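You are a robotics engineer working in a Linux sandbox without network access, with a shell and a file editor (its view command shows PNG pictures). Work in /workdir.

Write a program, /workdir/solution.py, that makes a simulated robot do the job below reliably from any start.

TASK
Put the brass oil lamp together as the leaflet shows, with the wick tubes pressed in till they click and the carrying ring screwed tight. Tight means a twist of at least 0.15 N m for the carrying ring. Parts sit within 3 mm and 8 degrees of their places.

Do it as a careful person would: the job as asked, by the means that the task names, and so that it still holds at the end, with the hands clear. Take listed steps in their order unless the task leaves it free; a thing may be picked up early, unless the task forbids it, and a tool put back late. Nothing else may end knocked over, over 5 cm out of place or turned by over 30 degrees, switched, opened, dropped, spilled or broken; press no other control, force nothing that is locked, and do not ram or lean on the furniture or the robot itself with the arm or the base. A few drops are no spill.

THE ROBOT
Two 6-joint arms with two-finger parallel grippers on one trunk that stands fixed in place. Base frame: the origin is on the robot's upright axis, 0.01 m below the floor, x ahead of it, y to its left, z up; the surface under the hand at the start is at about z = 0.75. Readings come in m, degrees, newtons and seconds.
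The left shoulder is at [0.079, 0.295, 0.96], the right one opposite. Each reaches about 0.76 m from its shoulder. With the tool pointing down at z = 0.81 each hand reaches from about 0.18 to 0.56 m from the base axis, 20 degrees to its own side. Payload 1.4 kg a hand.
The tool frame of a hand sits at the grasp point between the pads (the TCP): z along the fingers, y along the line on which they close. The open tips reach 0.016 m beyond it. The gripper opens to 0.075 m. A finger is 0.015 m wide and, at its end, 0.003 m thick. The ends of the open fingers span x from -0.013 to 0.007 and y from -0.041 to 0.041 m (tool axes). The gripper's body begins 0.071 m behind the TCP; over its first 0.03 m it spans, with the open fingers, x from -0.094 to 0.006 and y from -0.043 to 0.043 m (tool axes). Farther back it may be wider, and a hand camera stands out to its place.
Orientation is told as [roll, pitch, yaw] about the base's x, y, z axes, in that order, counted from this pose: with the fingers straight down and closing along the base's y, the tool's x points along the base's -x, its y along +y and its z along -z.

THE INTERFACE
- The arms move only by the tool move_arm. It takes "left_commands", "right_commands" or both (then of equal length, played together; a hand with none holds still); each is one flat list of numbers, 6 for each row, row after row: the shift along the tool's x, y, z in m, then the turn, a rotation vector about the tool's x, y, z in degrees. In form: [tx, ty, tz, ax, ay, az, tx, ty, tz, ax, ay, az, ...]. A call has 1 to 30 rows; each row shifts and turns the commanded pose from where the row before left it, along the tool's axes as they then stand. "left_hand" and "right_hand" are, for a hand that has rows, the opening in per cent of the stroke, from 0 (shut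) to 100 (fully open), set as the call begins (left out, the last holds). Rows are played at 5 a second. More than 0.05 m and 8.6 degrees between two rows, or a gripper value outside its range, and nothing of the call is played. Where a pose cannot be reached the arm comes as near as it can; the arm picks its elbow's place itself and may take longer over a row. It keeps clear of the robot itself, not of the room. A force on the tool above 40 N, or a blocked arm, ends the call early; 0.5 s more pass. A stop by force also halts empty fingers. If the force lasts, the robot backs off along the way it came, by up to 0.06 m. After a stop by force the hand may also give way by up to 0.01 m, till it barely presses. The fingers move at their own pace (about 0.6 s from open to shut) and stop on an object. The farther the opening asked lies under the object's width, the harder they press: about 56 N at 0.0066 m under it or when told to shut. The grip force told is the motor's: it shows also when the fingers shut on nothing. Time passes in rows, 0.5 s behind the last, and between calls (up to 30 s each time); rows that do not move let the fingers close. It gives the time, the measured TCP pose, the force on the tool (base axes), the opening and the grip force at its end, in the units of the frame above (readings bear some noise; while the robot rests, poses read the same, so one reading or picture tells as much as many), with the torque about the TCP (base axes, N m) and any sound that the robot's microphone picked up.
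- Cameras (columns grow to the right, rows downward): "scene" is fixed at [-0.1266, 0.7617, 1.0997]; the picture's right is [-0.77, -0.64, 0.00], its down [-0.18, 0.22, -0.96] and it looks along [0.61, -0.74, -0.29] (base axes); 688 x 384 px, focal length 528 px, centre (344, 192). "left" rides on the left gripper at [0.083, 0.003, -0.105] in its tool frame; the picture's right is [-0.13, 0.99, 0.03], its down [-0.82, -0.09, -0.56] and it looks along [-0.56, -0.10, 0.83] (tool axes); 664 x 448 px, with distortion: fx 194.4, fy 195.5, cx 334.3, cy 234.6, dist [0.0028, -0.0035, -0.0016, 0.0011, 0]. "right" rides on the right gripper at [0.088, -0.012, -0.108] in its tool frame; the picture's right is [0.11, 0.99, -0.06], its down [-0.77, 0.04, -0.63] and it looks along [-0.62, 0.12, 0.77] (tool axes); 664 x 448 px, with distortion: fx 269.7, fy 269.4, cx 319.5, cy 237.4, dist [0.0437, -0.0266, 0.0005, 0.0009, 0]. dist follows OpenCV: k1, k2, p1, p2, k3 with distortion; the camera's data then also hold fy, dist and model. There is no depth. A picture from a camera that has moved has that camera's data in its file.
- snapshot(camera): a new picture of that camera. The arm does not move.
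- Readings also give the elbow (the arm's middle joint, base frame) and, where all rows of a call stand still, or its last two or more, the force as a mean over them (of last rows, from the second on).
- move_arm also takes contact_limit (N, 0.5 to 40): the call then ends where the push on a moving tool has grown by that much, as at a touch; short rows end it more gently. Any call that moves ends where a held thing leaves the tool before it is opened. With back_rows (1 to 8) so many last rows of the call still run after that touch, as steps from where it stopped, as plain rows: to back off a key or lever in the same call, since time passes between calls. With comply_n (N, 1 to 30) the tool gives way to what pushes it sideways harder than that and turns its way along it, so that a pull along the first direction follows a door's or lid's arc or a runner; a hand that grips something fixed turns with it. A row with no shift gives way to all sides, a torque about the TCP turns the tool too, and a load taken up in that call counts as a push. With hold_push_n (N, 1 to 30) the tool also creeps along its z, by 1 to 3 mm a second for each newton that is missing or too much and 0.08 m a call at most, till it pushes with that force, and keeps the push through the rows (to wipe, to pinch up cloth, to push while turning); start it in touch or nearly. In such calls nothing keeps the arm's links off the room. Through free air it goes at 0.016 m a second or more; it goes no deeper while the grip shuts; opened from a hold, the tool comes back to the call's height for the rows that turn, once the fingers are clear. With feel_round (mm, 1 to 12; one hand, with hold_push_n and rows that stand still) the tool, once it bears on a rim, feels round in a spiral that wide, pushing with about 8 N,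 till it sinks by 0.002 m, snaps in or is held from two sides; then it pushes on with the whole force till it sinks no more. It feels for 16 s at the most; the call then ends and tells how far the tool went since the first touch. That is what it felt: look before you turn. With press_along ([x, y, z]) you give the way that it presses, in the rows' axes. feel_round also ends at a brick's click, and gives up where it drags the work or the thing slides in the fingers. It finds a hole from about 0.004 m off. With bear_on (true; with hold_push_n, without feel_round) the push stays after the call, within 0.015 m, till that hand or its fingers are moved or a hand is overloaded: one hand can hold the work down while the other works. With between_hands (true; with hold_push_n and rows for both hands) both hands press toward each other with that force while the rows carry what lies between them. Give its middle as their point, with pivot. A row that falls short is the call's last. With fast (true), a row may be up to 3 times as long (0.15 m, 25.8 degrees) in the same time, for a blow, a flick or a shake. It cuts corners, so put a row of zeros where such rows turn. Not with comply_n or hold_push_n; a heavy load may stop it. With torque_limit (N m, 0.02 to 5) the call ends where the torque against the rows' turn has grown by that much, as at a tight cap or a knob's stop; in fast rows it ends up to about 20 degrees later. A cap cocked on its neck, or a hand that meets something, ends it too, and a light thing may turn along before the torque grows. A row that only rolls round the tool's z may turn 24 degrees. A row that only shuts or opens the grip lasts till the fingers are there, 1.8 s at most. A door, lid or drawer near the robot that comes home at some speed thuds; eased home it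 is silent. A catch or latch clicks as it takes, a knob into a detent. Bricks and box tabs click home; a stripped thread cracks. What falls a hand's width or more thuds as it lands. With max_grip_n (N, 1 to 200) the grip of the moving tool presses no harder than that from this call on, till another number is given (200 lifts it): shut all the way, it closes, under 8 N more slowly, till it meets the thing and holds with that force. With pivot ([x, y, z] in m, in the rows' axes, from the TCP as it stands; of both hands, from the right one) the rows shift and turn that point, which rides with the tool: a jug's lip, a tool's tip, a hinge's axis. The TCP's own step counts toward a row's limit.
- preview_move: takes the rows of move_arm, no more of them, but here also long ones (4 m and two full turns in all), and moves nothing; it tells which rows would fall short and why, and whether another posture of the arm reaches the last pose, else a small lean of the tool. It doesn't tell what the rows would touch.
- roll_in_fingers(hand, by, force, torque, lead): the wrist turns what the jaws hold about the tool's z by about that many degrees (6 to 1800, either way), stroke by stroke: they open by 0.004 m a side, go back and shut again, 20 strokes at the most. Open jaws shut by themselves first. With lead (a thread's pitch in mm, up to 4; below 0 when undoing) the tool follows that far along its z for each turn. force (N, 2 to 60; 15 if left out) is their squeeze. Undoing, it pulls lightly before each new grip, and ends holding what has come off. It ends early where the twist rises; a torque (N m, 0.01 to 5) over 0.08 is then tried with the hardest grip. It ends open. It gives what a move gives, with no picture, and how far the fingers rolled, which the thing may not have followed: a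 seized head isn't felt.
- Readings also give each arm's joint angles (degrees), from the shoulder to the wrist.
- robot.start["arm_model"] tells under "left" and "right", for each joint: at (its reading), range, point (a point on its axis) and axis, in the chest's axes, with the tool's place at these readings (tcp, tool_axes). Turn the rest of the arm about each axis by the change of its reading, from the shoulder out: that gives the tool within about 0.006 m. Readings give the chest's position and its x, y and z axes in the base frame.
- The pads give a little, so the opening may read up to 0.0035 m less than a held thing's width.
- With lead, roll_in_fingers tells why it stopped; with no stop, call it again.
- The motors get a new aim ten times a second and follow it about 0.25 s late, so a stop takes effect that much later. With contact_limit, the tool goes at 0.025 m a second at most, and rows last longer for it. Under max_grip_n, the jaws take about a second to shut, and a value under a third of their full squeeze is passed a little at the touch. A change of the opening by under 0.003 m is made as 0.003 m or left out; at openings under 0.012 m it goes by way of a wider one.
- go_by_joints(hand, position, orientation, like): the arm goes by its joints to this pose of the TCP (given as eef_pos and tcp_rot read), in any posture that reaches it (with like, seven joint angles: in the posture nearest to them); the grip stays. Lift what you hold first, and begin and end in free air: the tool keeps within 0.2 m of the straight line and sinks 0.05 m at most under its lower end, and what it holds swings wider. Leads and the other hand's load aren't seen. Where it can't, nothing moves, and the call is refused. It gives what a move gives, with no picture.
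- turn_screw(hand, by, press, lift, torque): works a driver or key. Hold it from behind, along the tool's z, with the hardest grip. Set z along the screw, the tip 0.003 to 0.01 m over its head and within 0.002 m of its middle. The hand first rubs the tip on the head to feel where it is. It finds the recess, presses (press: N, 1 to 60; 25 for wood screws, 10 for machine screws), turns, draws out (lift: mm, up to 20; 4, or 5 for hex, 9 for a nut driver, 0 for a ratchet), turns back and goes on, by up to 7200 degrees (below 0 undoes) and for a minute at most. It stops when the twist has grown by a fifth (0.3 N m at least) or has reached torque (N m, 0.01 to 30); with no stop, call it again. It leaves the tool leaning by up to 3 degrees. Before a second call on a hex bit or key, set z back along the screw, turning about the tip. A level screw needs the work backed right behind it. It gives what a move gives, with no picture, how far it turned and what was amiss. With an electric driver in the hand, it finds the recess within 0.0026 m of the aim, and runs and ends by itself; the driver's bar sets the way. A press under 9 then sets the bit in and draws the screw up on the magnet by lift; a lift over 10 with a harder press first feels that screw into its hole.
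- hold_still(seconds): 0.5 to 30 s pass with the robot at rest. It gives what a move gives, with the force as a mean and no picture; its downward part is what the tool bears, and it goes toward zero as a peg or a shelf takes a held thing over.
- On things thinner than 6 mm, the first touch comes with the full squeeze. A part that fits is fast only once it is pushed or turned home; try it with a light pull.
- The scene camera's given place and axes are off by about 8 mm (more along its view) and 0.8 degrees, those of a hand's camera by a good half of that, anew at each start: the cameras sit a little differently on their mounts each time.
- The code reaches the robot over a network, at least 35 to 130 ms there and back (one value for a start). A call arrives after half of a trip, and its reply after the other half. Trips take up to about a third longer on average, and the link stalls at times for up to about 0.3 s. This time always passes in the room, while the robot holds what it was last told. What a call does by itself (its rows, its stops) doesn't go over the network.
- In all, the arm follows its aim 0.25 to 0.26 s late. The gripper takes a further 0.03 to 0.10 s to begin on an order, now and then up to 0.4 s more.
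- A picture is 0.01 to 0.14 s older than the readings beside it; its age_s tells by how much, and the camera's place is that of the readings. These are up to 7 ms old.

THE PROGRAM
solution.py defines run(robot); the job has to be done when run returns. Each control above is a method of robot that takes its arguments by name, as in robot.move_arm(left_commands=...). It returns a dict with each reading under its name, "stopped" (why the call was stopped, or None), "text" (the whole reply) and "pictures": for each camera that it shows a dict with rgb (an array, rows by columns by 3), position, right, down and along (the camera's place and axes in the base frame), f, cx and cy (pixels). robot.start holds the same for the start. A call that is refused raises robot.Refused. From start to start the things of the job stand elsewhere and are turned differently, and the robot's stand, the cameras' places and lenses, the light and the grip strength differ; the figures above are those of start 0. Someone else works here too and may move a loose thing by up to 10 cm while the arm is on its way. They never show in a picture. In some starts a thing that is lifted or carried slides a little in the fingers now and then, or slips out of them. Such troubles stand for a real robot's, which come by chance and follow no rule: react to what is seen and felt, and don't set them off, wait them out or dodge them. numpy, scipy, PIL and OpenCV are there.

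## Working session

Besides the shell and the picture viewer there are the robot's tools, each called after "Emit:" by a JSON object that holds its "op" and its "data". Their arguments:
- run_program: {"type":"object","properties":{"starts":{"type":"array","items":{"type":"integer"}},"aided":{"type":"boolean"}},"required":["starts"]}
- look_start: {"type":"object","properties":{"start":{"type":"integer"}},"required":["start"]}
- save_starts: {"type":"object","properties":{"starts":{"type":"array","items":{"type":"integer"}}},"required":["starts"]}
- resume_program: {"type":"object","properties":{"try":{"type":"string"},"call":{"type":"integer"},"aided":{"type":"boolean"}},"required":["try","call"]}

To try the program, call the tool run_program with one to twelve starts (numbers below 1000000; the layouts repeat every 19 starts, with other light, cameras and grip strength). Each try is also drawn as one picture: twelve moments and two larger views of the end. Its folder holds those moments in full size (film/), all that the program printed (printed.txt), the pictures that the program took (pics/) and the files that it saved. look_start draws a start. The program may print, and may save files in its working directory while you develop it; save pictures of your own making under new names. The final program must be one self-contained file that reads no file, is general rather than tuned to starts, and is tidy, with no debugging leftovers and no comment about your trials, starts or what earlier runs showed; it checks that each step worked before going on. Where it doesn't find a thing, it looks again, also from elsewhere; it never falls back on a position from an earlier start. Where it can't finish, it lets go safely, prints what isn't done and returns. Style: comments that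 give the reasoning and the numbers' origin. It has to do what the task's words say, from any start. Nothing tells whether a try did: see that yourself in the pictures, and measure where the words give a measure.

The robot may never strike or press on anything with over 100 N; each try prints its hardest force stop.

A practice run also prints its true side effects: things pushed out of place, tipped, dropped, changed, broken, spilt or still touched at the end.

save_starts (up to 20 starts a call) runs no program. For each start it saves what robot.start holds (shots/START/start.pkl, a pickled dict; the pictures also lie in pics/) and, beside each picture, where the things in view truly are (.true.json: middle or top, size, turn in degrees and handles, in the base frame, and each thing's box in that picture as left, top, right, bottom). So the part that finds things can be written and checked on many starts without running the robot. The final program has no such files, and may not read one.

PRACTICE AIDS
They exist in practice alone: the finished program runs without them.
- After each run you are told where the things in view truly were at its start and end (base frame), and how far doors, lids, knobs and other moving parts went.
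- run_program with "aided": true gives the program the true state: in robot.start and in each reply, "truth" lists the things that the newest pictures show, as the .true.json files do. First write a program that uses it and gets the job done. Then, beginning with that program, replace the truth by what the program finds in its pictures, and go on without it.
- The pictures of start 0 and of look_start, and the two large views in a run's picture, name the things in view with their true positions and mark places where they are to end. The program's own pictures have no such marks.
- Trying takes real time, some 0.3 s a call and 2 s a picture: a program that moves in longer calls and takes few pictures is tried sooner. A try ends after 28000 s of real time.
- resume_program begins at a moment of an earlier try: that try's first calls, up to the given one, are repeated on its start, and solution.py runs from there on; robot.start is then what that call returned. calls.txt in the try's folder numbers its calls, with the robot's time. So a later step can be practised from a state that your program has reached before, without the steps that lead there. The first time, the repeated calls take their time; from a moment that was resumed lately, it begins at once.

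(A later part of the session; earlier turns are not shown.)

```bash
cd /workdir && cat src/45_space.py src/65_grips.py src/70_handling.py
```

```text
# ---------------------------------------------------------------- planning

class Space:
    """The room that one arm has, with its present load, among points and over the table."""

    ROOMY = 0.025   # kept in travel: a moving arm cuts corners by up to 15 mm

    def __init__(self, arm, points, floor, load, other_posture):
        self.arm, self.floor = arm, floor
        self.tree = cKDTree(points, balanced_tree=False)
        self.load = np.zeros((0, 4)) if load is None else np.c_[load, np.full(len(load), MM)]
        other = arm.rig.other(arm)
        centres, radii = other.balls(other_posture, hand_balls(other.opening))
        shell = unit(np.delete(grid(*[(-1, 0, 1)] * 3), 13, 0))
        self.other = cKDTree((centres[:, None] + radii[:, None, None] * shell).reshape(-1, 3))

    def distance(self, points, limit):
        return np.minimum(self.tree.query(points, distance_upper_bound=limit)[0],
                          self.other.query(points, distance_upper_bound=limit + 0.01)[0] - 0.01)

    def clearance(self, q, opening=None, enough=ROOMY):
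        """The least gap at each of these postures; gaps over enough are not told apart. In travel,
        height counts for a third, which keeps the hand over any part that is not yet known."""
        hand = np.vstack([hand_balls(self.arm.opening if opening is None else opening), self.load])
        centres, radii = self.arm.balls(q, hand)
        gaps = np.empty(centres.shape[:-1])
        for kind in (radii < 0.008, radii >= 0.008):
            gaps[..., kind] = self.distance(centres[..., kind, :], radii[kind].max() + enough)
        height = (centres[..., 2] - radii - self.floor) / (3 if enough == self.ROOMY else 1)
        return np.minimum(np.minimum(gaps - radii, height).min(-1), enough)

    def passable(self, start, goal, opening):
        """Whether a sweep is free. Where an end is tight, the gap has to grow away from it."""
        count = 2 * len(self.arm.sweep(start, goal)) + 1
        shares = (1 - np.cos(np.linspace(0, np.pi, count))) / 2
        path = start + np.outer(shares, goal - start)
        if self.clearance(path[count // 6::count // 3], opening, 0.002).min() <= 0:
            return False
        gaps, way = self.clearance(path, opening), 0.015 * (count - 5) * shares
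        ends, ways = gaps[[[0], [-1]]], np.array([way, way[::-1]])
        wanted = np.minimum(ends + 0.4 * ways, np.maximum(ends, 0.004) + 0.12 * ways).min(0)
        return np.all(gaps >= np.minimum(0.8 * self.ROOMY, wanted - 0.2 * np.abs(wanted)))

    def stopovers(self, goal, opening, scatter):
        """Free postures that a route may lead through: raised ones, and some scattered round its ends."""
        start = self.arm.q
        lifts = [(0, -a, b, a - b - c, 0, 0) for a, b, c in
                 ((.12, 0, 0), (.25, -.05, 0), (.3, .3, 0), (.4, -.2, .3), (.7, .3, .1), (.7, -.1, .5), (0, -.4, .3))]
        nodes = [start + share * (goal - start) + lift for share in (0, 0.5, 1) for lift in lifts]
        nodes += [end + scatter * np.random.randn(6) for end in (start, goal) for _ in range(60) if scatter]
        nodes = np.clip(nodes, np.maximum(self.arm.low + 0.03, [-9, -0.6, 0.5, -9, -9, -9]), self.arm.high - 0.03)
        return nodes[self.clearance(nodes, opening) >= 0.8 * self.ROOMY]

    def route(self, goal, opening, scatter):
        """The postures through which to sweep to a goal; None if it is blocked."""
        nodes = np.vstack([self.arm.q, goal, self.stopovers(goal, opening, scatter), PARK])
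        lengths = norm((nodes[:, None] - nodes) * JOINT_COST, axis=2) + 0.05
        free = set()
        for _ in range(3 * len(nodes)):
            total, before = sparse.csgraph.dijkstra(lengths, indices=0, return_predecessors=True)
            if np.isinf(total[1]):
                break
            chain = [1]
            while chain[0]:
                chain.insert(0, before[chain[0]])
            for a, b in zip(chain, chain[1:]):
                if (a, b) not in free and not self.passable(nodes[a], nodes[b], opening):
                    lengths[a, b] = np.inf
                    break
                free.add((a, b))
            else:
                return nodes[chain]
        return None

    def paced(self, path, opening):
        """Spreads a path over more rows where it is tight, since a slow arm keeps to it better."""
        fine = np.linspace(np.vstack([self.arm.q, path[:-1]]), path, 5, axis=1)[:, 1:].reshape(-1, 6)
        rows = np.cumsum(0.2 * self.ROOMY / np.clip(self.clearance(fine, opening), 0.2 * self.ROOMY, 0.8 * self.ROOMY))
        marks = np.linspace(0, rows[-1], round(rows[-1]) + 1)[1:]
        return np.transpose([np.interp(marks, rows, joint) for joint in fine.T])

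    def travel(self, goal, opening=None, scatter=0):
        """Goes to a posture, and sets the fingers at whichever end has more room for them.
        Tells whether there was a way."""
        arm = self.arm
        under_way = max(opening or arm.opening, arm.opening,
                        key=lambda width: self.clearance(np.array([arm.q, goal]), width).min().round(3))
        stops = self.route(goal, under_way, scatter)
        if stops is None:
            return False
        path = self.paced(np.vstack([arm.sweep(a, b) for a, b in zip(stops, stops[1:])]), under_way)
        waiting = [arm.q] * 3 * int(under_way < arm.opening - 0.005 and self.clearance(arm.q) < 0.8 * self.ROOMY)
        arm.anchor()
        arm.follow(np.vstack(waiting + [path]), 2, opening=opening if opening == under_way else None)
        if opening and abs(opening - under_way) > 0.002:
            arm.follow([arm.q], 1, opening=opening)
        return True
# ------------------------------------------------------------------- grips

ROUND, SIDES, FLAT, ENDS = X + Y, X, Y, Z   # the axes of a part along which fingers can close

# A place to hold a part by: its middle and width (mm), the kind of faces, how far beyond the TCP it
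# is to lie (mm), the best lean of the fingers from the part's axis, the squeeze (N), a cost, and
# how far toward the fingers' slanted edge it is to lie (mm).
Hold = namedtuple("Hold", "spot width faces depth lean squeeze cost aside", defaults=[0, 0])
HOLDS = {
    "foot": [Hold((0, 0, 105), 7.7, ROUND, 0, 66, 56)],
    "baluster": [Hold((0, 0, 43), 27, ROUND, 8, 60, 30), Hold((0, 0, 43), 26, ROUND, 13, 60, 30, 3),
                 Hold((0, 0, 19), 34, ROUND, 10, 60, 30, 2)],
    "dish": [Hold((0, 0, 15), 20.8, ROUND, 11, 48, 30), Hold((0, 0, 17), 20.8, ROUND, 13, 48, 30, 3)],
    "ball": [Hold((0, 0, 11), 27.8, ROUND, 10, 44, 25), Hold((0, 0, 14), 27.8, ROUND, 14, 44, 25, 3),
             Hold((0, 0, 16.5), 26, ROUND, 15, 44, 25, 9)],
    "font": [Hold((0, 0, 22), 56, ROUND, 8, 35, 40)],
    "tube": [Hold((0, 0, 15.5), 15.5, ROUND, 12, 76, 30), Hold((0, 0, 16), 32, ENDS, 12, 90, 15, 6)],
    "cap": [Hold((0, 0, 9), 15, ROUND, 12, 25, 15), Hold((0, 0, 11), 15, ROUND, 14, 25, 15, 3)],
    "lid": [Hold((0, 0, 17), 17.6, ROUND, 11, 30, 25), Hold((0, 0, 19), 17.6, ROUND, 13, 30, 25, 3),
            Hold((0, 0, 1.5), 47, ROUND, 10, 30, 40, 8)],
    "arm": [Hold((0, 0, 35), 19.6, ROUND, 9, 30, 40), Hold((0, 0, 40), 19.6, ROUND, 14, 20, 40, 2.5),
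            Hold((ARM_END, 0, 10), 14, FLAT, 11, 45, 56, 8), Hold((-ARM_END, 0, 10), 14, FLAT, 11, 45, 56, 8)],
    "ring": [Hold((0, 0, 35), 6.4, FLAT, 4, 20, 25, 0, 6), Hold((0, 0, 9), 18, ROUND, 12, 45, 30, 5),
             Hold((0, 0, 35), 37.4, SIDES, 14, 45, 30, 8)],
    "shield": [Hold((0, 0, 50), 2.2, FLAT, 2, 25, 25, 0, 4), Hold((0, 0, 15), 18, SIDES, 13.5, 76, 40, 4, 5),
               Hold((0, 0, 45), 49.4, SIDES, 14, -40, 40, 4.9, -4)],
}

# Where a part is to go: its possible poses with their costs, and how far above them it is when it
# begins to go in. mouth is the height on the part of what goes in first, rod that of the rod's top.
# arm, if given, is the only one that will do.
Site = namedtuple("Site", "goals costs rise mouth rod arm", defaults=[0.0, 0.0, None])
# One way to do it: the tool's pose in the part's frame, and the number of the goal.
Grip = namedtuple("Grip", "arm hold tool goal cost")

LET_GO = 0.011   # how much the fingers open to let a part go


def opening_for(hold):
    return float(np.clip((hold.width + 16) * MM, 0.028, STROKE))


def grips_on(thing, hold, fine=False):
    """Poses of the tool in a part's frame, and what speaks against each."""
    along = azimuth(thing.T[:3, 0 if abs(thing.T[2, 2]) > 0.9 else 2])
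    rolls = [0, -30, 30, -90, 90] + [-12, 12, -22, 22, -38, 38, -55, 55] * fine
    toward, lean, roll = grid(along + compass(24 + 24 * fine), rad(np.arange(-32, 81, 4 - 2.5 * fine)), rad(rolls)).T
    tools = inv(thing.T) @ hand_pose(thing.at(*hold.spot), toward, lean, roll) @ pose(MM * (X * hold.aside - Z * hold.depth))
    askew = np.arccos(np.clip(norm(tools[:, :3, 1] * hold.faces, axis=1), 0, 1))
    lean = np.arctan2(-tools[:, 2, 0], -tools[:, 2, 2])
    costs = hold.cost + askew / 0.08 + np.minimum(3, ((lean - rad(hold.lean)) / 0.35) ** 2)
    return tools[askew < 0.62], costs[askew < 0.62]


def squeezed(thing, hold, tool):
    """A part's pose in the hand, once the fingers have centred it and turned its faces to theirs."""
    T = inv(tool)
    spot = apply(T, np.multiply(hold.spot, MM * thing.scale))
    return shifted(turned(T, swing(T[:3, :3] @ unit(tool[:3, 1] * hold.faces), Y), spot), -spot[1] * Y)


def comfort(space, tools, costs, opening, before, after, count):
    """Adds to costs that of bringing the tool to each pose from the like one in before, and on toward
    that in after; inf where it cannot be. Only so many of the most promising are looked at."""
    arm, total = space.arm, np.full(len(tools), np.inf)
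    T = np.stack([tools, (3 * tools + before) / 4, before, after], 1)
    q = arm.inverse(T[:, :3]) - arm.errors[0]
    aloft = apply(tools, np.vstack([PALM.lumps[0], CAMERA.lumps[1]]))[..., 2].min(1) > space.floor
    rough = np.where(aloft & (arm.leeway(q).min(1) > -0.15), costs + strain(arm, q).max(1), np.inf)
    order = np.argsort(rough)[:min(count, np.isfinite(rough).sum())]
    for some in np.array_split(order, len(order) // 30 + 1):
        q = arm.joints_for(T[some], 3)
        within = arm.leeway(q[:, :3]).min(1) > 0.03
        some, q = some[within], np.where(np.isnan(q), q[:, :1], q)[within]
        gaps = space.clearance(q, opening, 0.008)
        tight = ((0.008 - gaps) / 0.018).sum(1) + np.where(gaps.min(1) < 0.5 * MM, np.inf, 0)
        total[some] = costs[some] + tight + strain(arm, q[:, :3]).max(1) + 0.5 * np.cos(q[:, 0, 4]) ** 2
    return total


def picking(space, thing, hold, tools, costs):
    tools = thing.T @ tools
    return comfort(space, tools, costs, opening_for(hold), tools @ pose(-0.04 * Z), shifted(tools, 0.04 * Z),
                   400 + len(tools) // 10)


def headroom(in_hand):
    """How far the rod can come through a held part before it nears the palm."""
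    return PALM.first_hit(in_hand[:3, 3], apply(in_hand, [Z]), 0.007)[0]


def placing(space, site, width, in_hand):
    """The cost of bringing a held part to each goal of a site."""
    drop = max(0, site.rod - headroom(in_hand))
    tools = site.goals @ inv(in_hand)
    costs = site.costs + (drop / 0.02) ** 2 + np.zeros(len(tools))
    if site.rise:   # the hand's own camera should see the part go in
        eyes, mouths = apply(tools, space.arm.mount[:3, 3]), apply(site.goals, Z * site.mouth)
        sight = mouths + Z * site.rise + np.linspace(0.15, 0.9, 15)[:, None, None] * (eyes - mouths)
        costs += 2.5 * (space.distance(sight, 0.01).min(0) < 0.006)
    above, tools = shifted(tools, Z * (site.rise + 0.022)), shifted(tools, Z * drop)
    return comfort(space, tools, costs, width + LET_GO, above, tools @ pose(-0.04 * Z), 80)


def best_grip(thing, site, here, there, fine):
    """The cheapest grip for one arm, given its room at the part's place and at the site; or None."""
    best = Grip(None, None, None, None, np.inf)
    for hold in HOLDS[thing.kind]:
        if hold.cost < best.cost and (hold.cost < 5 or site.rise == 0):   # makeshift holds are for the table only
            tools, costs = grips_on(thing, hold, fine)
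            if thing.kind == "ring" and site.rise:   # at this lean the wrist stands over it, and can turn it
                costs[np.abs(tools[:, 2, 0] + np.sin(rad(hold.lean))) > 0.1] = np.inf
            costs = picking(here, thing, hold, tools, costs)
            tried = set()
            for k in itertools.takewhile(lambda k: costs[k] < best.cost and len(tried) < 80, np.argsort(costs)):
                in_hand = squeezed(thing, hold, tools[k])
                way = tuple(np.round(in_hand[:3, [0, 2] if thing.kind in FOLD else 2].ravel() * 16))
                if way not in tried:
                    tried.add(way)
                    total = costs[k] + placing(there, site, hold.width * MM, in_hand)
                    if total.min() < best.cost:
                        best = Grip(here.arm, hold, tools[k], np.argmin(total), total.min())
    return best if best.arm else None
# ---------------------------------------------------------------- handling

class Handling(Stock):
    """Takes parts up and sets them down."""

    def space_at(self, arm, thing, **changes):
        """An arm's room for taking a part."""
        space = self.space(arm, alone=True, **changes)
        space.floor = min(thing.lowest, self.table.z + 0.003)
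        return space

    def plan(self, thing, site, fine=False):
        grips = [best_grip(thing, site, self.space_at(arm, thing), self.space(arm, [thing], alone=True), fine)
                 for arm in ([site.arm] if site.arm else self.arms)
                 if norm(thing.middle[:2] - arm.root[:2]) < 0.74 + thing.shape.radius]
        grip = min(filter(None, grips), key=lambda grip: grip.cost, default=None)
        log('plan', thing.kind, thing.middle.round(3), round(deg(np.arccos(.99999 * thing.T[2, 2]))), grip and (grip.arm.name, round(float(grip.cost), 2), grip.hold.spot, round(deg(np.arctan2(-grip.tool[2, 0], -grip.tool[2, 2]))), site.goals[grip.goal][:3, 3].round(3), round(deg(np.arccos(.99999 * site.goals[grip.goal][2, 2])))))
        return grip

    def within_reach(self, thing, bearable, **changes):
        """Whether a hand could take a part at a bearable cost if the table were changed so."""
        return any(picking(self.space_at(arm, thing, **changes), thing, hold, *grips_on(thing, hold)).min(initial=99) < bearable
                   for hold in HOLDS[thing.kind] if hold.cost < bearable for arm in self.arms)

    def reach(self, arm, tool, opening=None):
        self.travel(arm, arm.joints_for(tool), opening)

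    def in_dish(self, thing):
        return thing.kind == "cap" and thing.lowest > self.table.z + 0.001 and any(
            part.kind == "dish" and norm((part.middle - thing.middle)[:2]) < 0.05 for part in self.parts)

    def refit(self, thing, views):
        """Corrects a loose part's pose. If the last view does not bear it out, it is sought anew."""
        if self.in_dish(thing):
            return
        before = thing.middle   #dev
        lying = abs(thing.T[2, 2]) < 0.997
        play = freedom(0.003, 0.002, 0.05 if lying else 0.005, 0.08 * (lying or thing.kind in FOLD))
        outlines = fit(views, [([thing], play)], self.parts)[0][0]
        log('refit', thing.kind, ((thing.middle - before) / MM).round(1), np.round([likeness([o]) for o in outlines], 2))
        show(views, [thing])
        if likeness(outlines) < 0.25 or len(outlines[-1].support) > 15 and likeness(outlines[-1:]) < 0.15:
            self.lose(thing)
            raise Failed(f"the {thing.kind} is no longer where it was")

    def examine(self, thing):
        views = self.close_ups(thing.middle, viewing_distance(thing.shape.radius), 2, thing)
        self.refit(thing, views)
        return views

    def arrive(self, arm, tool, depth):
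        """Brings the open fingers round something, to within a millimetre or two."""
        aside = apply(inv(tool), arm.tool[:3, 3])
        if norm(aside[1]) > 0.003:   # in line first, lest a finger land on it
            arm.glide(tool @ pose(aside * (1, 0, 1)))
        for bearable in (2.2, 2.6, 3, 4):
            arm.glide(tool)
            if norm(arm.tool[:3, 3] - tool[:3, 3]) > 0.012:
                break
            arm.trim(Z * depth, apply(tool, Z * depth), 1.3 * MM, 1.3 * MM, 4)
            miss = apply(arm.tool, Z * depth) - apply(tool, Z * depth)
            log('  arrived', (miss / MM).round(1), (aside / MM).round(1))
            if norm(miss) < bearable * MM:
                return
            arm.glide(tool @ pose(-0.025 * Z))
        raise Failed("the fingers do not get to their place")

    def take(self, thing, grip, views):
        arm, hold = grip.arm, grip.hold
        self.park(self.rig.other(arm))
        self.reach(arm, thing.T @ grip.tool @ pose(-0.04 * Z), opening_for(hold))
        view = self.look(arm)
        if self.part("foot") in self.doubted:
            raise Failed("the foot is not where it was")
        self.refit(thing, views + [view])
        self.arrive(arm, thing.T @ grip.tool, hold.depth * MM)
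        arm.close(hold.squeeze)
        log('  closed', arm.opening, (step_between(thing.T @ grip.tool, arm.tool) / MM).round(1))
        if abs(arm.opening / MM - hold.width * thing.scale) > min(4, 0.7 * hold.width):
            if thing.kind != "foot":
                self.lose(thing)
            raise Failed(f"the fingers missed the {thing.kind}")
        thing.in_hand, thing.home, arm.held = squeezed(thing, hold, inv(thing.T) @ arm.tool), thing.T, thing
        if thing.kind == "shield" and thing.T[2, 2] > 0.95:
            self.draw_out(arm, thing)
        if thing.kind != "foot":
            self.lift(arm, thing.home[2, 3] + 0.04 - thing.T[2, 3])
        thing.lifted = arm.q

    def draw_out(self, arm, shield):
        """Draws a shield just out of its rack. The rack is light and may bind on the tang, which
        then does not show; it is put down again, and the fingers ease off for a moment."""
        start = arm.tool
        for _ in range(4):
            arm.glide(shifted(start, 0.02 * Z))
            tang = brassiness(self.look(arm), [shield.at(0, 0, z) for z in range(-2, 4)])
            log('  tang', tang)
            if tang > 0.35:
                return
            arm.glide(start)
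            arm.follow([arm.q], 2, opening=0.012)
            arm.close(arm.squeeze)
            start = arm.tool
            shield.in_hand = inv(start) @ shield.home
        raise Failed("the shield sticks in its rack")

    def lift(self, arm, height):
        """Goes up; at the end of its reach the arm has to draw in as well, and high up to lean."""
        inward = -heading(azimuth(arm.tool[:3, 3] - arm.root))
        goals = [nudged(arm.tool, height * np.r_[Z + share * inward, lean * np.cross(Z, inward)])
                 for share, lean in ((0, 0), (0.3, 0), (0.8, 0), (0, 3), (0, 6))]
        goal = next((goal for goal in goals if arm.line(goal) is not None), goals[0])
        arm.glide(goal)
        if arm.held:
            arm.weigh(goal)

    def release(self, arm, back=0.04):
        arm.held = None
        arm.follow([arm.q], 1, opening=arm.opening + LET_GO)
        goals = [arm.tool @ pose(-back * Z) @ spin(Y, lean) for lean in (0, -0.1, 0.1, -0.25, 0.25)]
        arm.glide(next((goal for goal in goals if arm.line(goal) is not None), goals[0]), rest=0)

    def room(self, without):
        """For each cell of the table, how far it is from anything that stands there, or from the edge."""
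        free = (self.table.heights == 0) & (self.table.margin > 0)
        for part in self.parts:
            if part not in without:
                free[self.table.cell(part.surface)] = False
        return ndimage.distance_transform_edt(free) * self.table.CELL

    def handy(self, thing, site=None):
        """Poses on free table from which an arm can well take a part on to its site: at a middling
        distance, and turned to the arm as it will be there; or else lying with its top away from it."""
        rests = rad([rest for rest in RESTS[thing.kind] if rest or thing.kind != "shield"])
        T = spin(X, rests * np.sign(thing.T[2, 1] + 0.1)) @ pose(-thing.shape.middle)
        if thing.kind not in FOLD:
            T = T @ spin(Z, np.sign(thing.T[2, 1] + 0.1) * np.pi / 2 - azimuth(thing.T[2]))
        T[:, 2, 3] += self.table.z - apply(T, thing.shape.corners)[..., 2].min(1)
        spots = grid(np.arange(0.25, 0.6, 0.025), np.arange(-0.55, 0.56, 0.025), [0], compass(24))
        goals = (pose(spots[:, :3]) @ spin(Z, spots[:, 3]) @ T[:, None]).reshape(-1, 4, 4)
        outline = apply(goals, picked(thinned(thing.shape.surface, 0.012), 40))
        lane = cKDTree(self.lane[:, :2]).query(self.table.spots)[0].reshape(self.table.heights.shape)
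        room = np.minimum(self.room([thing]), lane - 0.09)[self.table.cell(outline)].min(1)
        goals, room = goals[room > 0.015], room[room > 0.015]
        spots, lying, costs = apply(goals, thing.shape.middle), goals[:, 2, 2] < 0.9, []
        for arm in self.arms:
            line, askew = (spots - arm.root)[:, :2], 0
            if site and thing.kind in FOLD:
                goal = site.goals[np.argmin(site.costs)]
                wanted = azimuth(goal[:3, 0]) - azimuth(goal[:3, 3] - arm.root)
                askew = wrap(azimuth(goals[:, :3, 0]) - azimuth(line) - wanted, 2 * np.pi / FOLD[thing.kind])
            askew = np.where(lying, wrap(azimuth(goals[:, :3, 2]) - azimuth(line)), askew)
            costs.append(((norm(line, axis=1) - np.where(lying, 0.33, 0.42)) / 0.07) ** 2 + (askew / 0.8) ** 2)
        crowded = (np.maximum(0, 0.05 - room) / 0.02) ** 2 + (np.maximum(0, 0.33 - spots[:, 0]) / 0.05) ** 2
        way = norm(spots - thing.middle, axis=1)
        return Site(goals, np.min(costs, 0) + crowded + way / 0.25 + 2 * (way < 0.04) + 5 * (T[0, 2, 2] - goals[:, 2, 2]), 0)

    def set_down(self, arm, goal):
        thing = arm.held
        above = shifted(goal, 0.02 * Z) @ inv(thing.in_hand)
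        self.reach(arm, above)
        arm.weigh(above)
        arm.glide(shifted(above, -0.0215 * Z), 0.006)
        thing.T = shifted(goal, (thing.middle - apply(goal, thing.shape.middle)) * (1, 1, 0))
        self.release(arm)

    def slide(self, arm, goal):
        """The foot weighs more than a hand may bear, so it stays on the table. Friction leaves it
        short of the hand's aim; the second stroke aims as much beyond the goal."""
        foot = arm.held
        tool = goal @ inv(foot.in_hand)
        arm.glide(tool, 0.006)
        log('  slid', (step_between(goal, foot.T) / MM).round(), arm.force)
        arm.glide(shifted(tool, (tool - arm.tool)[:3, 3] * (1, 1, 0)), 0.006)
        log('  slid', (step_between(goal, foot.T) / MM).round(), arm.force)
        foot.T = shifted(goal, (arm.tool - tool)[:3, 3] * (1, 1, 0))
        self.release(arm)

    def move(self, thing, site, views):
        """Puts a part elsewhere on the table."""
        grip = self.plan(thing, site) or self.plan(thing, site, fine=True)
        if not grip:
            self.unblock(thing)
            raise Failed(f"there is no way to get hold of the {thing.kind}")
        self.take(thing, grip, views)
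        (self.slide if thing.kind == "foot" else self.set_down)(grip.arm, site.goals[grip.goal])

    def unblock(self, thing):
        """Moves a neighbour that bars the way to a part; else pushes the part itself, and seeks it anew."""
        others = [part for part in self.loose() if part is not thing and part.kind != "foot"]
        for other in sorted(others, key=lambda part: norm(part.middle - thing.middle))[:4]:
            if self.within_reach(thing, 15, without=[other]) and self.within_reach(other, 7) and not self.within_reach(thing, 15):
                views = self.examine(other)
                return self.move(other, self.handy(other), views)
        if thing.kind != "foot":
            with contextlib.suppress(Failed):
                self.nudge(thing)
            self.lose(thing)

    def nudge(self, thing):
        """Pushes a part some way toward free table with the closed fingertips."""
        way, tips = 0.035, 0.014 * Z
        toward, lean, push = grid(compass(16), rad([0, 20, 40]), compass(16) + np.random.rand()).T
        surface, push = thing.surface, heading(push)
        middle = surface[np.argmin(norm(surface - thing.middle, axis=1))] if thing.kind == "arm" else thing.middle
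        middle = np.r_[middle[:2], max(middle[2] - 0.002, self.table.z + 0.005)]
        behind = (middle - surface) @ push.T * (np.abs((surface - middle) @ cross(push, Z).T) < 0.012)
        tools = hand_pose(middle - push * (behind.max(0)[:, None] + 0.012), toward, lean) @ pose(-tips)
        room = self.room([thing])[self.table.cell(picked(surface, 40) + way * push[:, None])]
        costs = 3 * norm(middle + way * push - (0.4, 0, middle[2]), axis=1) - 20 * np.minimum(room, 0.03).mean(1)
        ends = shifted(tools, (way + 0.008) * push)
        totals = []
        for arm in self.arms:
            above = shifted(tools, 0.04 * Z)
            total = comfort(self.space(arm, alone=True), tools, 10 * costs, 0.002, above, above, 400)
            totals.append(comfort(self.space(arm, [thing], alone=True), ends, total, 0.002, tools, shifted(ends, 0.04 * Z), 200))
        k, n = np.unravel_index(np.argmin(totals), np.shape(totals))
        log('nudge', np.min(totals), push[n], deg(lean[n]))
        if np.isfinite(totals[k][n]):
            self.park(self.arms[1 - k])
            self.reach(self.arms[k], shifted(tools[n], 0.04 * Z), 0.002)
            for tool in (tools[n], ends[n], shifted(ends[n], 0.04 * Z - 0.01 * push[n])):
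                self.arms[k].glide(tool, 0.006)

    def fetch(self, kind, site):
        """Takes up a part of this kind with a grip that suits the site, if need be after laying it
        better. Returns the arm that holds it."""
        things = [part for part in self.loose() if part.kind == kind]
        if not things:
            raise Failed(f"no {kind} is to be found")
        grips = [self.plan(thing, site) for thing in things] if len(things) > 1 else [None]
        thing = things[np.argmin([grip.cost if grip else np.inf for grip in grips])]
        for bearable in (7, 12, np.inf, np.inf):
            views = self.examine(thing)
            grip = self.plan(thing, site)
            if grip and grip.cost < bearable:
                self.take(thing, grip, views)
                return grip.arm
            self.move(thing, self.handy(thing, site), views)
        raise Failed(f"there is no way to bring the {kind} to its place")
```

```bash
cd /workdir && for s in 1 2 7 9 10 11 13 15 17; do echo "== $s $(grep -c missed runs/039_start$s/log.txt) misses"; grep -nE "SETBACK|RETRY|CRASH|trace|doubted|thud|crack|leant|slid|yaw arm|would meet|out of reach" runs/039_start$s/log.txt | grep -vE "yaw arm -?[01]\.0 " | cut -c1-190 | head -22; done
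```

```text
== 1 8 misses
62:208 399s trace [-0.036 -0.036  0.   ] 0.9375525596553606
65:212 407s SETBACK the foot is not where it was 
74:238 469s   slid [ 6. 10. -3. 16.  1. 30.] [-1.8  7.4 -5. ]
75:239 471s   slid [ 4.  3. -3. 11. -0. 37.] [-0.3  7.1 -4.7]
452:1187 2024s    yaw arm 2.0 114.8
== 2 14 misses
61:194 355s   slid [ 18.  16.   2.   9. -13.  71.] [-1.4  6.4 -5.5]
62:195 358s   slid [ -2.  -4.   3.   7. -10.  47.] [-1.5  4.9 -4.5]
174:498 838s     move_arm {'heard': 'thud'}
177:512 861s SETBACK the tube is not in its seat 
404:1107 1755s RETRY the arm has jammed
420:1165 1851s    yaw arm 4.0 112.3
425:1165 1851s SETBACK the shade arm is askew 
440:1204 1912s     move_arm {'right hand out of reach, approached as far as the arm can': 'row 2 (row 2: the arm would meet the other arm; short by 0.005 m and 0.0 degrees)'}
441:1204 1912s RETRY the right arm was stopped: out of reach
470:1288 2017s     move_arm {'right hand out of reach, approached as far as the arm can': 'row 2 (row 2: the arm would meet the other arm; short by 0.005 m and 1.0 degrees)'}
471:1288 2017s RETRY the right arm was stopped: out of reach
480:1320 2072s     move_arm {'right hand out of reach, approached as far as the arm can': 'row 2 (row 2: the arm would meet the other arm; short by 0.008 m and 1.0 degrees)'}
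481:1320 2072s RETRY the right arm was stopped: out of reach
482:1323 2076s SETBACK the arm is not put in 
== 7 17 misses
61:201 374s   slid [ 15.   7.   3. -14. -22.  58.] [  5.1  -2.2 -10.5]
62:202 376s   slid [  1.  -1.   4.  -6. -12.  58.] [  3.7   0.9 -10.2]
132:392 668s RETRY the right arm was stopped: stopped in row 6 (right hand): the held thing left the tool; the commanded pose is now the measured one
133:394 670s SETBACK the font is not put in 
185:523 874s SETBACK the tube does not click 
207:577 973s RETRY a straight move is out of the right arm's reach
208:584 993s     move_arm {'left hand out of reach, approached as far as the arm can': 'row 18 (row 18: the arm would meet the other arm; short by 0.008 m and 1.0 degrees)'}
209:585 994s     move_arm {'left hand out of reach, approached as far as the arm can': 'row 1 (row 1: the arm would meet the other arm; short by 0.019 m and 4.0 degrees)'}
210:593 1005s     move_arm {'left hand out of reach, approached as far as the arm can': 'row 7 (row 7: the arm would meet the other arm; short by 0.038 m and 7.0 degrees)'}
211:595 1007s     move_arm {'left hand out of reach, approached as far as the arm can': 'row 1 (row 1: the arm would meet the other arm; short by 0.018 m and 3.0 degrees)'}
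212:597 1009s     move_arm {'left hand out of reach, approached as far as the arm can': 'row 5 (row 5: the arm would meet the other arm; short by 0.008 m and 1.0 degrees)'}
213:599 1011s     move_arm {'left hand out of reach, approached as far as the arm can': 'row 2 (row 2: the arm would meet the other arm; short by 0.026 m and 4.0 degrees)'}
215:605 1021s RETRY the tube cannot be put in as it is held
216:612 1039s     move_arm {'the right forearm leant on something, up to 13 N': ''}
217:616 1047s     move_arm {'left hand out of reach, approached as far as the arm can': 'row 8 (row 8: the arm would meet the other arm; short by 0.011 m and 5.0 degrees)'}
218:618 1049s     move_arm {'left hand out of reach, approached as far as the arm can': 'row 1 (row 1: the arm would meet the other arm; short by 0.009 m and 2.0 degrees)'}
219:620 1053s     move_arm {'left hand out of reach, approached as far as the arm can': 'row 13 (row 13: the arm would meet the other arm; short by 0.023 m and 3.0 degrees)'}
220:621 1054s     move_arm {'left hand out of reach, approached as far as the arm can': 'row 1 (row 1: the arm would meet the other arm; short by 0.022 m and 5.0 degrees)'}
221:625 1063s     move_arm {'left hand out of reach, approached as far as the arm can': "row 10 (row 10: the arm would meet the robot's body; short by 0.008 m and 3.0 degrees)"}
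222:631 1078s     move_arm {'left hand out of reach, approached as far as the arm can': 'row 14 (row 14: the arm would meet the other arm; short by 0.007 m and 3.0 degrees)'}
223:632 1081s     move_arm {'left hand out of reach, approached as far as the arm can': 'row 10 (row 10: the arm would meet the other arm; short by 0.005 m and 1.0 degrees)'}
224:634 1083s     move_arm {'left hand out of reach, approached as far as the arm can': 'row 1 (row 1: the arm would meet the other arm; short by 0.009 m and 3.0 degrees)'}
== 9 7 misses
75:213 392s   slid [ 14.   5.   3. -11. -20.  45.] [  4.9  -2.  -10.6]
76:214 394s   slid [  1.   3.   2.  -5. -13.  55.] [  5.1  -1.5 -11.3]
291:762 1250s SETBACK the left arm was stopped: stopped in row 6 (left hand): the held thing left the tool; the commanded pose is now the measured one 
351:937 1507s RETRY the cap has slipped from the fingers
352:938 1508s SETBACK the cap is not put in 
360:961 1544s SETBACK the cap is not in its seat 
== 10 6 misses
67:240 452s   slid [ -8. -13.   2. -18.  -8. -57.] [ 2.5 -5.  -9.8]
68:241 454s   slid [ -2.   0.   2.  -9.   4. -45.] [ 0.  -4.4 -9.5]
144:442 783s SETBACK the tube is no longer where it was 
184:552 948s SETBACK the left arm was stopped: stopped in row 5 (left hand): the held thing left the tool; the commanded pose is now the measured one 
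372:1069 1745s    yaw arm 2.0 128.1
477:1312 2153s    yaw arm -2.0 127.7
== 11 7 misses
74:165 297s   slid [13. 10.  2. -8. -8. 72.] [  5.5  -0.6 -10.6]
75:166 299s   slid [ 0. -2.  2. -3. -6. 55.] [ 0.7  5.4 -5.9]
194:453 759s SETBACK the tube does not click 
229:536 900s SETBACK the tube does not click 
390:926 1455s RETRY the arm does not go in
406:984 1542s    yaw arm -2.0 121.7
== 13 7 misses
64:192 368s   slid [ 16.  11.   3. -13. -16.  82.] [  5.   -0.8 -10.9]
65:193 370s   slid [  2.  -2.   2.  -5. -11.  57.] [ 0.3  3.1 -7.9]
== 15 7 misses
66:228 419s   slid [ 12.   7.   1. -11. -13.  50.] [ 5.4 -2.  -9.9]
67:229 421s   slid [  2.  -0.   1.  -0. -11.  41.] [ 1.4  3.7 -7.5]
120:381 678s     move_arm {'stopped': 'stopped in row 6 (right hand): the held thing left the tool; the commanded pose is now the measured one', 'heard': 'thud', 'stopped in row 6 (right han
121:381 678s RETRY the right arm was stopped: stopped in row 6 (right hand): the held thing left the tool; the commanded pose is now the measured one
122:383 680s SETBACK the ball is not put in 
215:621 1042s SETBACK the tube does not click 
476:1298 2089s    yaw arm -2.0 -59.3
== 17 4 misses
71:247 454s   slid [ 10.   5.   2. -12.  -9.  39.] [ 4.7 -3.5 -9.5]
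72:248 456s   slid [  5.   5.   2.  -1. -10.  52.] [ 5.7 -0.3 -9.9]
73:256 469s trace [ 0.088 -0.032  0.   ] 0.5302629998642625
75:265 482s SETBACK the foot is not on its spot 
84:292 541s   slid [ 14.   7.   3. -16. -13.  56.] [ 4.6 -2.8 -9.9]
85:293 543s   slid [ 1.  2.  3. -7. -8. 58.] [ 4.1 -0.5 -9.5]
```

```bash
cd /workdir && sed -n '172,196p' runs/039_start7/log.txt | cut -c1-170; echo; sed -n '184,202p;220,238p' runs/039_start11/log.txt | cut -c1-170; echo; sed -n '206,223p' runs/039_start15/log.txt | cut -c1-170
```

```text
501 835s entered [-1.3  0.6 -6.  14.8  5.8  9.4] [-0.4  0.7  2. ]
503 835s measure [ 0.4  0.3 -0.  -6.6 -0.5 -0.4] lamp [-0.1  0.1 -0.3 19.1] [0.25 0.34] [0.51 0.59]
504 837s lowered 0.0 [-0.7 -0.1  2.5  0.5 -0.6 -1.2] [0.7 0.7 1.4] 0.0149
508 839s    seated tube 0.58 0.73 [-0.1  0.5  2.1  0. ]
508 839s checkpoint 06 rss 476 117 cpu 107 23:56
508 839s press right 0.00011547660065773242 10.0 [31. 37. 71. 58. 91. -2.]
516 855s   arrived [ 0.6 -0.5 -1.3] [ -4.6  -3.1 -28.5]
518 857s   opening 0.0152
519 858s   bearing [-0.7 -0.9 -1.4  9.6  4.3 -5.8] [-4.3 -2.2  0.9]
520 862s   pushed 12 [-1.4 -2.8 -9.2  2.2 19.4 -9.1] [-0.3  0.6 -0.3] 0.0155
521 866s   pushed 20 [ -1.4  -3.  -10.6   0.3  19.5  -9.3] [-1.4 -1.1  1.5] 0.0155
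522 870s   pushed 28 [ -2.   -2.2 -10.6  -0.9  19.   -7.4] [0.4 0.2 3.1] 0.0155
523 874s   pushed 34 [ -2.1  -2.7 -10.6  -1.3  16.2  -6.7] [0.8 0.5 2.8] 0.0155
523 874s SETBACK the tube does not click 
523 874s checkpoint setback2 rss 476 117 cpu 107 23:57
539 896s    yaw font -1.0 80.3
539 896s    seated tube 0.52 0.55 [-0.3 -0.4  0.7  0.1]
539 896s press right 0.00011103411066079092 10.0 [31. 37. 71. 58. 91. -3.]
545 908s   arrived [-1.3  0.2 -1.2] [ -4.9   0.6 -28.4]
547 910s   opening 0.0079
548 911s   bearing [-0.1  0.1  0.8 -1.2 -9.7  0.8] [-2.  -0.9  0.2]
549 915s   pushed 12 [ -0.4  -0.3  -0.3  -6.5 -11.    1.5] [ 1.  -0.5  2.8] 0.0083
550 919s     move_arm {'heard': 'snap'}
550 919s   pushed 20 [  0.2  -0.5  -0.9  -8.3 -14.3   1. ] [-2.1 -1.2  0.4] 0.0083
552 921s plan tube [0.566 0.278 0.74 ] 90 None

439 723s    seated tube 0.48 0.67 [-0.7 -0.3  0.8  0.1]
439 723s checkpoint 07 rss 475 118 cpu 95 23:52
439 723s press right 0.00035300087604753835 10.0 [43. 36. 71. 61. 89. -5.]
446 739s   arrived [ 0.3 -0.1 -1. ] [ -4.8  -1.5 -28.2]
448 742s   opening 0.0155
449 744s   bearing [ 1.3 -1.1 -0.1  9.   0.9 -8.6] [2.7 2.8 4.5]
450 747s   pushed 12 [ 0.1 -1.5 -8.9  0.1 12.5 -9.1] [0.4 1.4 0.5] 0.0155
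451 751s   pushed 20 [-0.  -1.5 -9.7 -0.7 12.9 -8.8] [-0.6 -0.4  3.7] 0.0155
452 755s   pushed 28 [-0.1 -1.3 -9.8  0.1 12.3 -8.6] [0.9 0.3 3.4] 0.0158
453 759s   pushed 34 [-0.3 -1.2 -9.9  0.1 11.1 -8.3] [-0.4 -0.6  2.6] 0.0158
453 759s SETBACK the tube does not click 
453 759s checkpoint setback1 rss 475 118 cpu 95 23:53
469 782s    yaw font 3.0 86.6
469 782s    seated tube 0.45 0.52 [-0.  -0.5  0.7  0.1]
469 782s press right 0.0003203067405568427 10.0 [44. 35. 72. 61. 89. -5.]
475 793s   arrived [0.8 0.5 1. ] [ -4.5   1.2 -27.9]
477 796s   opening 0.0073
478 797s   bearing [ -0.3   1.8   2.3   2.8 -13.    3.8] [ 0.4 -0.1  3.6]
479 801s   pushed 12 [ -1.    1.1   0.4  -4.  -11.    2.9] [ 1.3 -0.4  2.6] 0.0073
522 864s checkpoint 08 rss 475 118 cpu 101 23:55
522 864s press right 0.0001043625882051959 10.0 [30. 17. 99. 53. 90. -4.]
529 881s   arrived [ 0.6  0.1 -1.3] [ -5.9  -0.1 -26.7]
531 883s   opening 0.0155
532 885s   bearing [ 0.6 -1.1 -0.5  1.6  3.5 -6.5] [2.4 1.6 4.1]
533 888s   pushed 12 [-0.8 -2.1 -6.9 -2.  15.9 -7.8] [0.1 1.1 0.1] 0.0155
534 892s   pushed 20 [ -2.6  -1.4 -10.1  -2.7  23.5  -4.9] [0.3 0.1 2.3] 0.0155
535 896s   pushed 28 [ -3.1  -1.2 -10.4  -1.   25.3  -4.4] [1.  0.2 3.3] 0.0155
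536 900s   pushed 34 [ -3.6  -1.  -10.5  -0.4  26.9  -3.9] [0.5 0.5 3.3] 0.0155
536 900s SETBACK the tube does not click 
536 900s checkpoint setback2 rss 475 118 cpu 101 23:56
552 922s    yaw font -5.0 81.5
552 922s    seated tube 0.39 0.47 [0.2 0.4 0.2 0. ]
552 922s press right 7.299457730472696e-05 10.0 [ 30.  16. 100.  53.  90.  -3.]
557 932s   arrived [-0.1 -0.1  0.9] [ -5.3   1.5 -26.2]
559 934s   opening 0.008
560 935s   bearing [-2.   0.4  0.  -5.3 -1.   2.2] [0.3 0.  2.1]
561 939s   pushed 12 [-3.3 -1.2 -1.  -9.8  3.4  1.2] [0.6 0.5 2.3] 0.008
562 943s   pushed 20 [-3.7 -1.8 -0.9 -8.4  3.3 -0.3] [-0.5 -0.6  2.3] 0.008

606 1009s checkpoint 07 rss 462 117 cpu 104 23:52
606 1009s press right 0.003294921556913122 10.0 [38. 33. 75. 59. 90.  8.]
614 1023s   arrived [-0.3 -0.4 -0.3] [ -4.5  -0.6 -26.9]
616 1026s   opening 0.0084
617 1027s   bearing [-0.  -1.3  0.   3.9  1.2 -2.8] [0.9 0.9 3.6]
618 1031s   pushed 12 [-1.  -1.1  0.3  5.3  2.4 -1.2] [-0.7  0.2  2.1] 0.0084
619 1034s   pushed 20 [-1.2 -1.2  0.3  5.4  2.4 -1.2] [-0.1 -0.3  2.6] 0.0084
620 1038s   pushed 28 [-1.2 -1.2  0.4  5.1  2.8 -1.2] [-0.7 -1.6  1.2] 0.0084
621 1042s   pushed 34 [-0.8 -1.9  0.   5.8  2.7 -3. ] [-0.4 -0.4  3. ] 0.0084
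621 1042s SETBACK the tube does not click 
621 1042s checkpoint setback2 rss 462 117 cpu 105 23:53
637 1065s    yaw font 1.0 77.7
637 1065s    seated tube 0.5 0.73 [ 0.1 -0.2  0.7  0.1]
637 1065s press right 0.0032858070839948783 10.0 [38. 33. 75. 60. 90.  8.]
643 1075s   arrived [-0.   0.6  0.3] [ -3.5   1.2 -27.9]
645 1078s   opening 0.0075
646 1079s   bearing [-0.6  1.3 -0.5 -0.8 -6.5  2.4] [1.3 0.8 4.8]
647 1083s   pushed 12 [-0.1  0.2  0.4 -1.2 -9.1  0.1] [-1.1 -0.8  3.7] 0.0075
```

```bash
cd /workdir && cat src/40_arm.py; grep -n "def balls" -A22 src/20_kinematics.py
```

```text
# ------------------------------------------------------------------ motion

class Arm(Kinematics):
    """One arm and its hand. Poses are true ones, joint angles are as read.

    A joint is a soft spring with dry friction: it slides only while its aim leads it by
    more than its lag, and sticks otherwise. So joints that are to move get that lead,
    and the others are aimed at where they stand, which leaves them still."""

    STIFFNESS = np.array([80, 80, 80, 10, 10, 10.0])                 # N m / rad
    LAG = np.array([.0075, .005, 0, .011, .0135, .0133])             # rad, unloaded
    LAG_BY_LOAD = np.array([0, .00235, .00325, .006, .010, 0])       # rad / N m
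    SAG_BY_LOAD = np.array([0, -.0007, 0, 0, -.014, 0])              # rad / N m
    # Steps finer than a stick-slip jump are made by taps of one row. A tap moves a joint
    # by TAP_GAIN of what it has beyond the lag and TAP_FLOOR.
    TAP_FLOOR = np.array([.010, .016, .012, .011, .007, .006])
    TAP_GAIN = np.array([.4, .75, 1.0, .42, .4, .4])

    def __init__(self, name, rig):
        super().__init__(name, rig.robot.start)
        self.rig = rig
        self.slack = np.zeros(6)
        self.tap_floor = np.array([self.TAP_FLOOR] * 2)
        self.aim = self.held = self.squeeze = None
        self.read(rig.robot.start)

    def read(self, reply):
        self.q = self.read_joints(reply)
        self.opening = reply[self.name + "_opening"]
        self.force = np.array(reply[self.name + "_ft_force"])
        self.twist = reply[self.name + "_torque"][2]
        if self.held:
            self.held.T = self.tool @ self.held.in_hand

    @property
    def tool(self):
        return self.true_pose(self.q, self.slack)

    def friction(self, q):
        """The middle of each joint's sticking band (as a lead of the aim), and its half width."""
        torque, load = self.gravity(q), self.held.mass * self.load_per_kg(q) if self.held else 0
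        return self.SAG_BY_LOAD * torque - load / self.STIFFNESS, self.LAG + self.LAG_BY_LOAD * np.abs(torque + load)

    def load_per_kg(self, q):
        return -9.81 * self.jacobian(q, apply(self.held.in_hand, self.held.shape.middle))[2]

    def weigh(self, goal):
        """Corrects the held part's mass by how far the joints have sagged from where they were sent."""
        sag = self.load_per_kg(self.q) / self.STIFFNESS
        self.held.mass += sag @ (self.q - self.joints_for(goal)) / (sag @ sag + (0.003 / (0.3 * self.held.mass)) ** 2)

    def anchor(self):
        """Rows add up and their roundings with them; this sets the aim anew, to where the arm is."""
        aim = self.forward(self.q + self.friction(self.q)[0])
        angles = Rotation.from_matrix(aim[:3, :3] @ DOWN).as_euler("xyz", degrees=True)
        try:
            self.rig.call("go_by_joints", hand=self.name, position=aim[:3, 3].tolist(), orientation=angles.tolist())
            self.aim = aim
        except Failed:   # the old aim holds; after a stop, that is the measured pose
            self.aim = self.forward(self.q) if self.aim is None else self.aim

    def play(self, aims, opening=None, **options):
        """Aims the joints at these angles, one row each. Tells whether a torque limit cut it short."""
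        if self.aim is None:
            self.anchor()
        rows = []
        for q in aims:
            start, end = self.aim, self.forward(np.clip(q, self.low + 0.005, self.high - 0.005))
            step = step_between(start, end)
            count = int(max(norm(step[:3]) / 0.049, norm(step[3:]) / rad(8.5))) + 1
            for k in range(count):
                row = inv(self.aim) @ nudged(start, step * (k + 1) / count)
                rows.append(np.r_[row[:3, 3].round(4), deg(rotvec(row[:3, :3])).round(2)])
                self.aim = self.aim @ pose(rows[-1][:3], rot(rad(rows[-1][3:])))
        if opening is not None:
            options[self.name + "_hand"] = float(np.clip(100 * opening / STROKE, 0, 100))
        aim, self.aim = self.aim, None   # unknown, unless all rows are played
        for part in np.array_split(rows, -(-len(rows) // 30)):
            reply = self.rig.call("move_arm", **{self.name + "_commands": part.ravel().tolist()}, **options)
            if reply["stopped"] or "out of reach" in reply["text"]:
                why = reply["stopped"] or "out of reach"
                if "torque grew" in why:
                    return True
                raise Failed(f"the {self.name} arm was stopped: {why}")
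        self.aim = aim
        if self.held and self.opening < 0.0008:
            raise Failed(f"the {self.held.kind} has slipped from the fingers")
        return False

    def follow(self, path, rest=1, **options):
        """Takes the joints along a path, one row for each of its points."""
        path = np.vstack([self.q, path])
        moves = np.ptp(path, axis=0) > 0.003   # less than that is under the least jump
        way, aims = np.zeros(6), []
        for before, q in zip(path, path[1:]):
            way = np.where(np.abs(q - before) > 1e-5, np.sign(q - before), way) * moves
            self.slack = np.clip(self.slack + (q - before) * moves / self.errors[3], -1, 1)
            middle, lag = self.friction(q)
            aims.append(np.where(moves, q, self.q) + middle + way * lag)
        return self.play(aims + aims[-1:] * rest, **options)

    def close(self, squeeze, opening=0.0):
        """Closes the fingers, and waits till they stand."""
        self.squeeze = squeeze
        for _ in range(5):
            before = self.opening
            self.follow([self.q], 2, opening=opening, max_grip_n=squeeze)
            if before - self.opening < MM:
                return

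    def sweep(self, start, goal):
        """The path that is straight in the joints, in rows of 0.045 m and 8 degrees at most."""
        marks = [self.forward(start + (goal - start) * t) for t in np.linspace(0, 1, 5)]
        steps = np.array([step_between(a, b) for a, b in zip(marks, marks[1:])])
        count = int(4 * max(norm(steps[:, :3], axis=1).max() / 0.045, norm(steps[:, 3:], axis=1).max() / rad(8))) + 1
        shares = np.cumsum(np.r_[0.5, np.ones(count - 1), 0.5, 0.2])
        return start + np.outer(shares / shares[-1], goal - start)

    def line(self, goal, pace=0.012):
        """The joints' path for a straight move at about pace (m a row); None if out of reach."""
        start = self.true_pose(self.q)
        step = step_between(start, goal)
        count = int(max(norm(step[:3]), 0.2 * norm(step[3:])) / pace) + 2
        path = self.joints_for(nudged(start, np.outer(1 - np.linspace(1, 0, count + 1)[1:] ** 1.4, step)))
        return path if self.leeway(path).min() > rad(1) else None

    def glide(self, goal, pace=0.012, **options):
        path = self.line(goal, pace)
        if path is None:
            raise Failed(f"a straight move is out of the {self.name} arm's reach")
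        return self.follow(path, **options)

    def tap(self, steps):
        """Moves joints by a few thousandths of a radian, and learns how hard to tap them."""
        before, way = self.q, np.sign(steps)
        middle, lag = self.friction(before)
        at = (np.int32(way > 0), np.arange(6))
        wide = np.abs(steps) > 0.014
        rest = before + middle + wide * (steps + way * lag)
        extra = np.abs(steps) / self.TAP_GAIN
        self.play([before + middle, np.where(wide, rest, rest + way * (lag + self.tap_floor[at] + extra)), rest])
        moved = (self.q - before) * way
        lesson = np.where(moved < 4e-4, np.minimum(extra, 0.004), 0.35 * (extra - moved / self.TAP_GAIN))
        self.tap_floor[at] = np.clip(self.tap_floor[at] + lesson * np.abs(way) * ~wide,
                                     self.TAP_FLOOR - 0.02, self.TAP_FLOOR + 0.03)
        self.slack = np.clip(self.slack + way * np.maximum(moved, 0) / self.errors[3], -1, 1)

    def push(self, point, force):
        """Presses with a force (N) at a point of the tool that already bears on something, and eases
        off. Each joint is led by just what its spring needs, so the push has no sideways part."""
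        torque = self.jacobian(self.q + self.errors[0], point)[:3].T @ force
        middle, lag = self.friction(self.q)
        lead = torque / self.STIFFNESS + lag * np.tanh(torque / 2)
        self.play(self.q + middle + np.outer(np.r_[np.linspace(0.1, 1, 8), 1, 1, 1, np.linspace(0.8, 0, 5)], lead))

    def trim(self, point, goal, across, along=0.0015, tries=10):
        """Brings a point of the tool to a goal, within a level and an upright tolerance.

        The wrist's joints have the shortest levers and do what they can, the shoulder
        the rest. Tells whether it got there."""
        self.tap_floor += 0.5 * (self.TAP_FLOOR - self.tap_floor)   # the lessons hold nearby only
        weight = np.array([1, 1, (across / along) ** 2])
        for attempt in range(tries + 1):
            miss = goal - apply(self.tool, point)
            if norm(miss[:2]) <= across and abs(miss[2]) <= along:
                return True
            J = self.jacobian(self.q + self.errors[0], point)[:3]
            for joints in ((0, 0, 0, 1, 1, 0), (0, 1, 0, 1, 1, 0)):
                A = J * joints
                steps = np.linalg.solve(A.T * weight @ A + 0.02 ** 2 * np.eye(6), A.T * weight @ miss)
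                if weight @ (miss - J @ steps) ** 2 < (0.8 * across) ** 2:
                    break
            steps[np.abs(steps) * norm(J, axis=0) < 0.5 * min(across, along)] = 0
            if attempt == tries or not steps.any():
                return False
            self.tap(steps * min(1, 0.06 / np.abs(steps).max()))


class Rig:
    """The robot: both arms, their cameras and the microphone."""

    def __init__(self, robot):
        self.robot = robot
        self.arms = [Arm(name, self) for name in ("left", "right")]
        self.landmarks = None
        self.heard = set()

    def call(self, control, **arguments):
        try:
            reply = getattr(self.robot, control)(**arguments)
        except self.robot.Refused as refusal:
            raise Failed(f"{control} was refused: {refusal}") from refusal
        for arm in self.arms:
            arm.read(reply)
        self.heard.update(re.findall("[a-z]+", str(reply.get("heard") or "")))
        return reply

    def other(self, arm):
        return self.arms[arm is self.arms[0]]

    def look(self, arm):
        picture = self.robot.snapshot(camera=arm.name)["pictures"][arm.name]
        view = View(picture, arm, arm.q, arm.slack, arm.opening)
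        if self.landmarks:
            other = self.other(arm)
            view.hiders = hand_solids(other.tool, other.opening) + [(CAMERA, other.tool), (STAND, np.eye(4))]
            self.landmarks.locate(view)
            view.classify()
        return view
143:    def balls(self, q, hand):
144-        """Centres and radii of the hand's balls, and of some more that fill the links."""
145-        points, axes, T = self.chain(q + self.offsets(q))
146-        shares = np.linspace(0, 1, 7)[:, None]
147-        elbow, fore, wrist = (points[..., k:k + 1, :] for k in (2, 3, 4))
148-        links = [elbow + shares * (fore - elbow), wrist - 0.055 * self.sign * axes[..., 4:5, :]]
149-        centres = np.concatenate([apply(T, hand[:, :3])] + links, -2)
150-        return apply(self.level, centres), np.r_[hand[:, 3], np.full(8, 0.045)]
```

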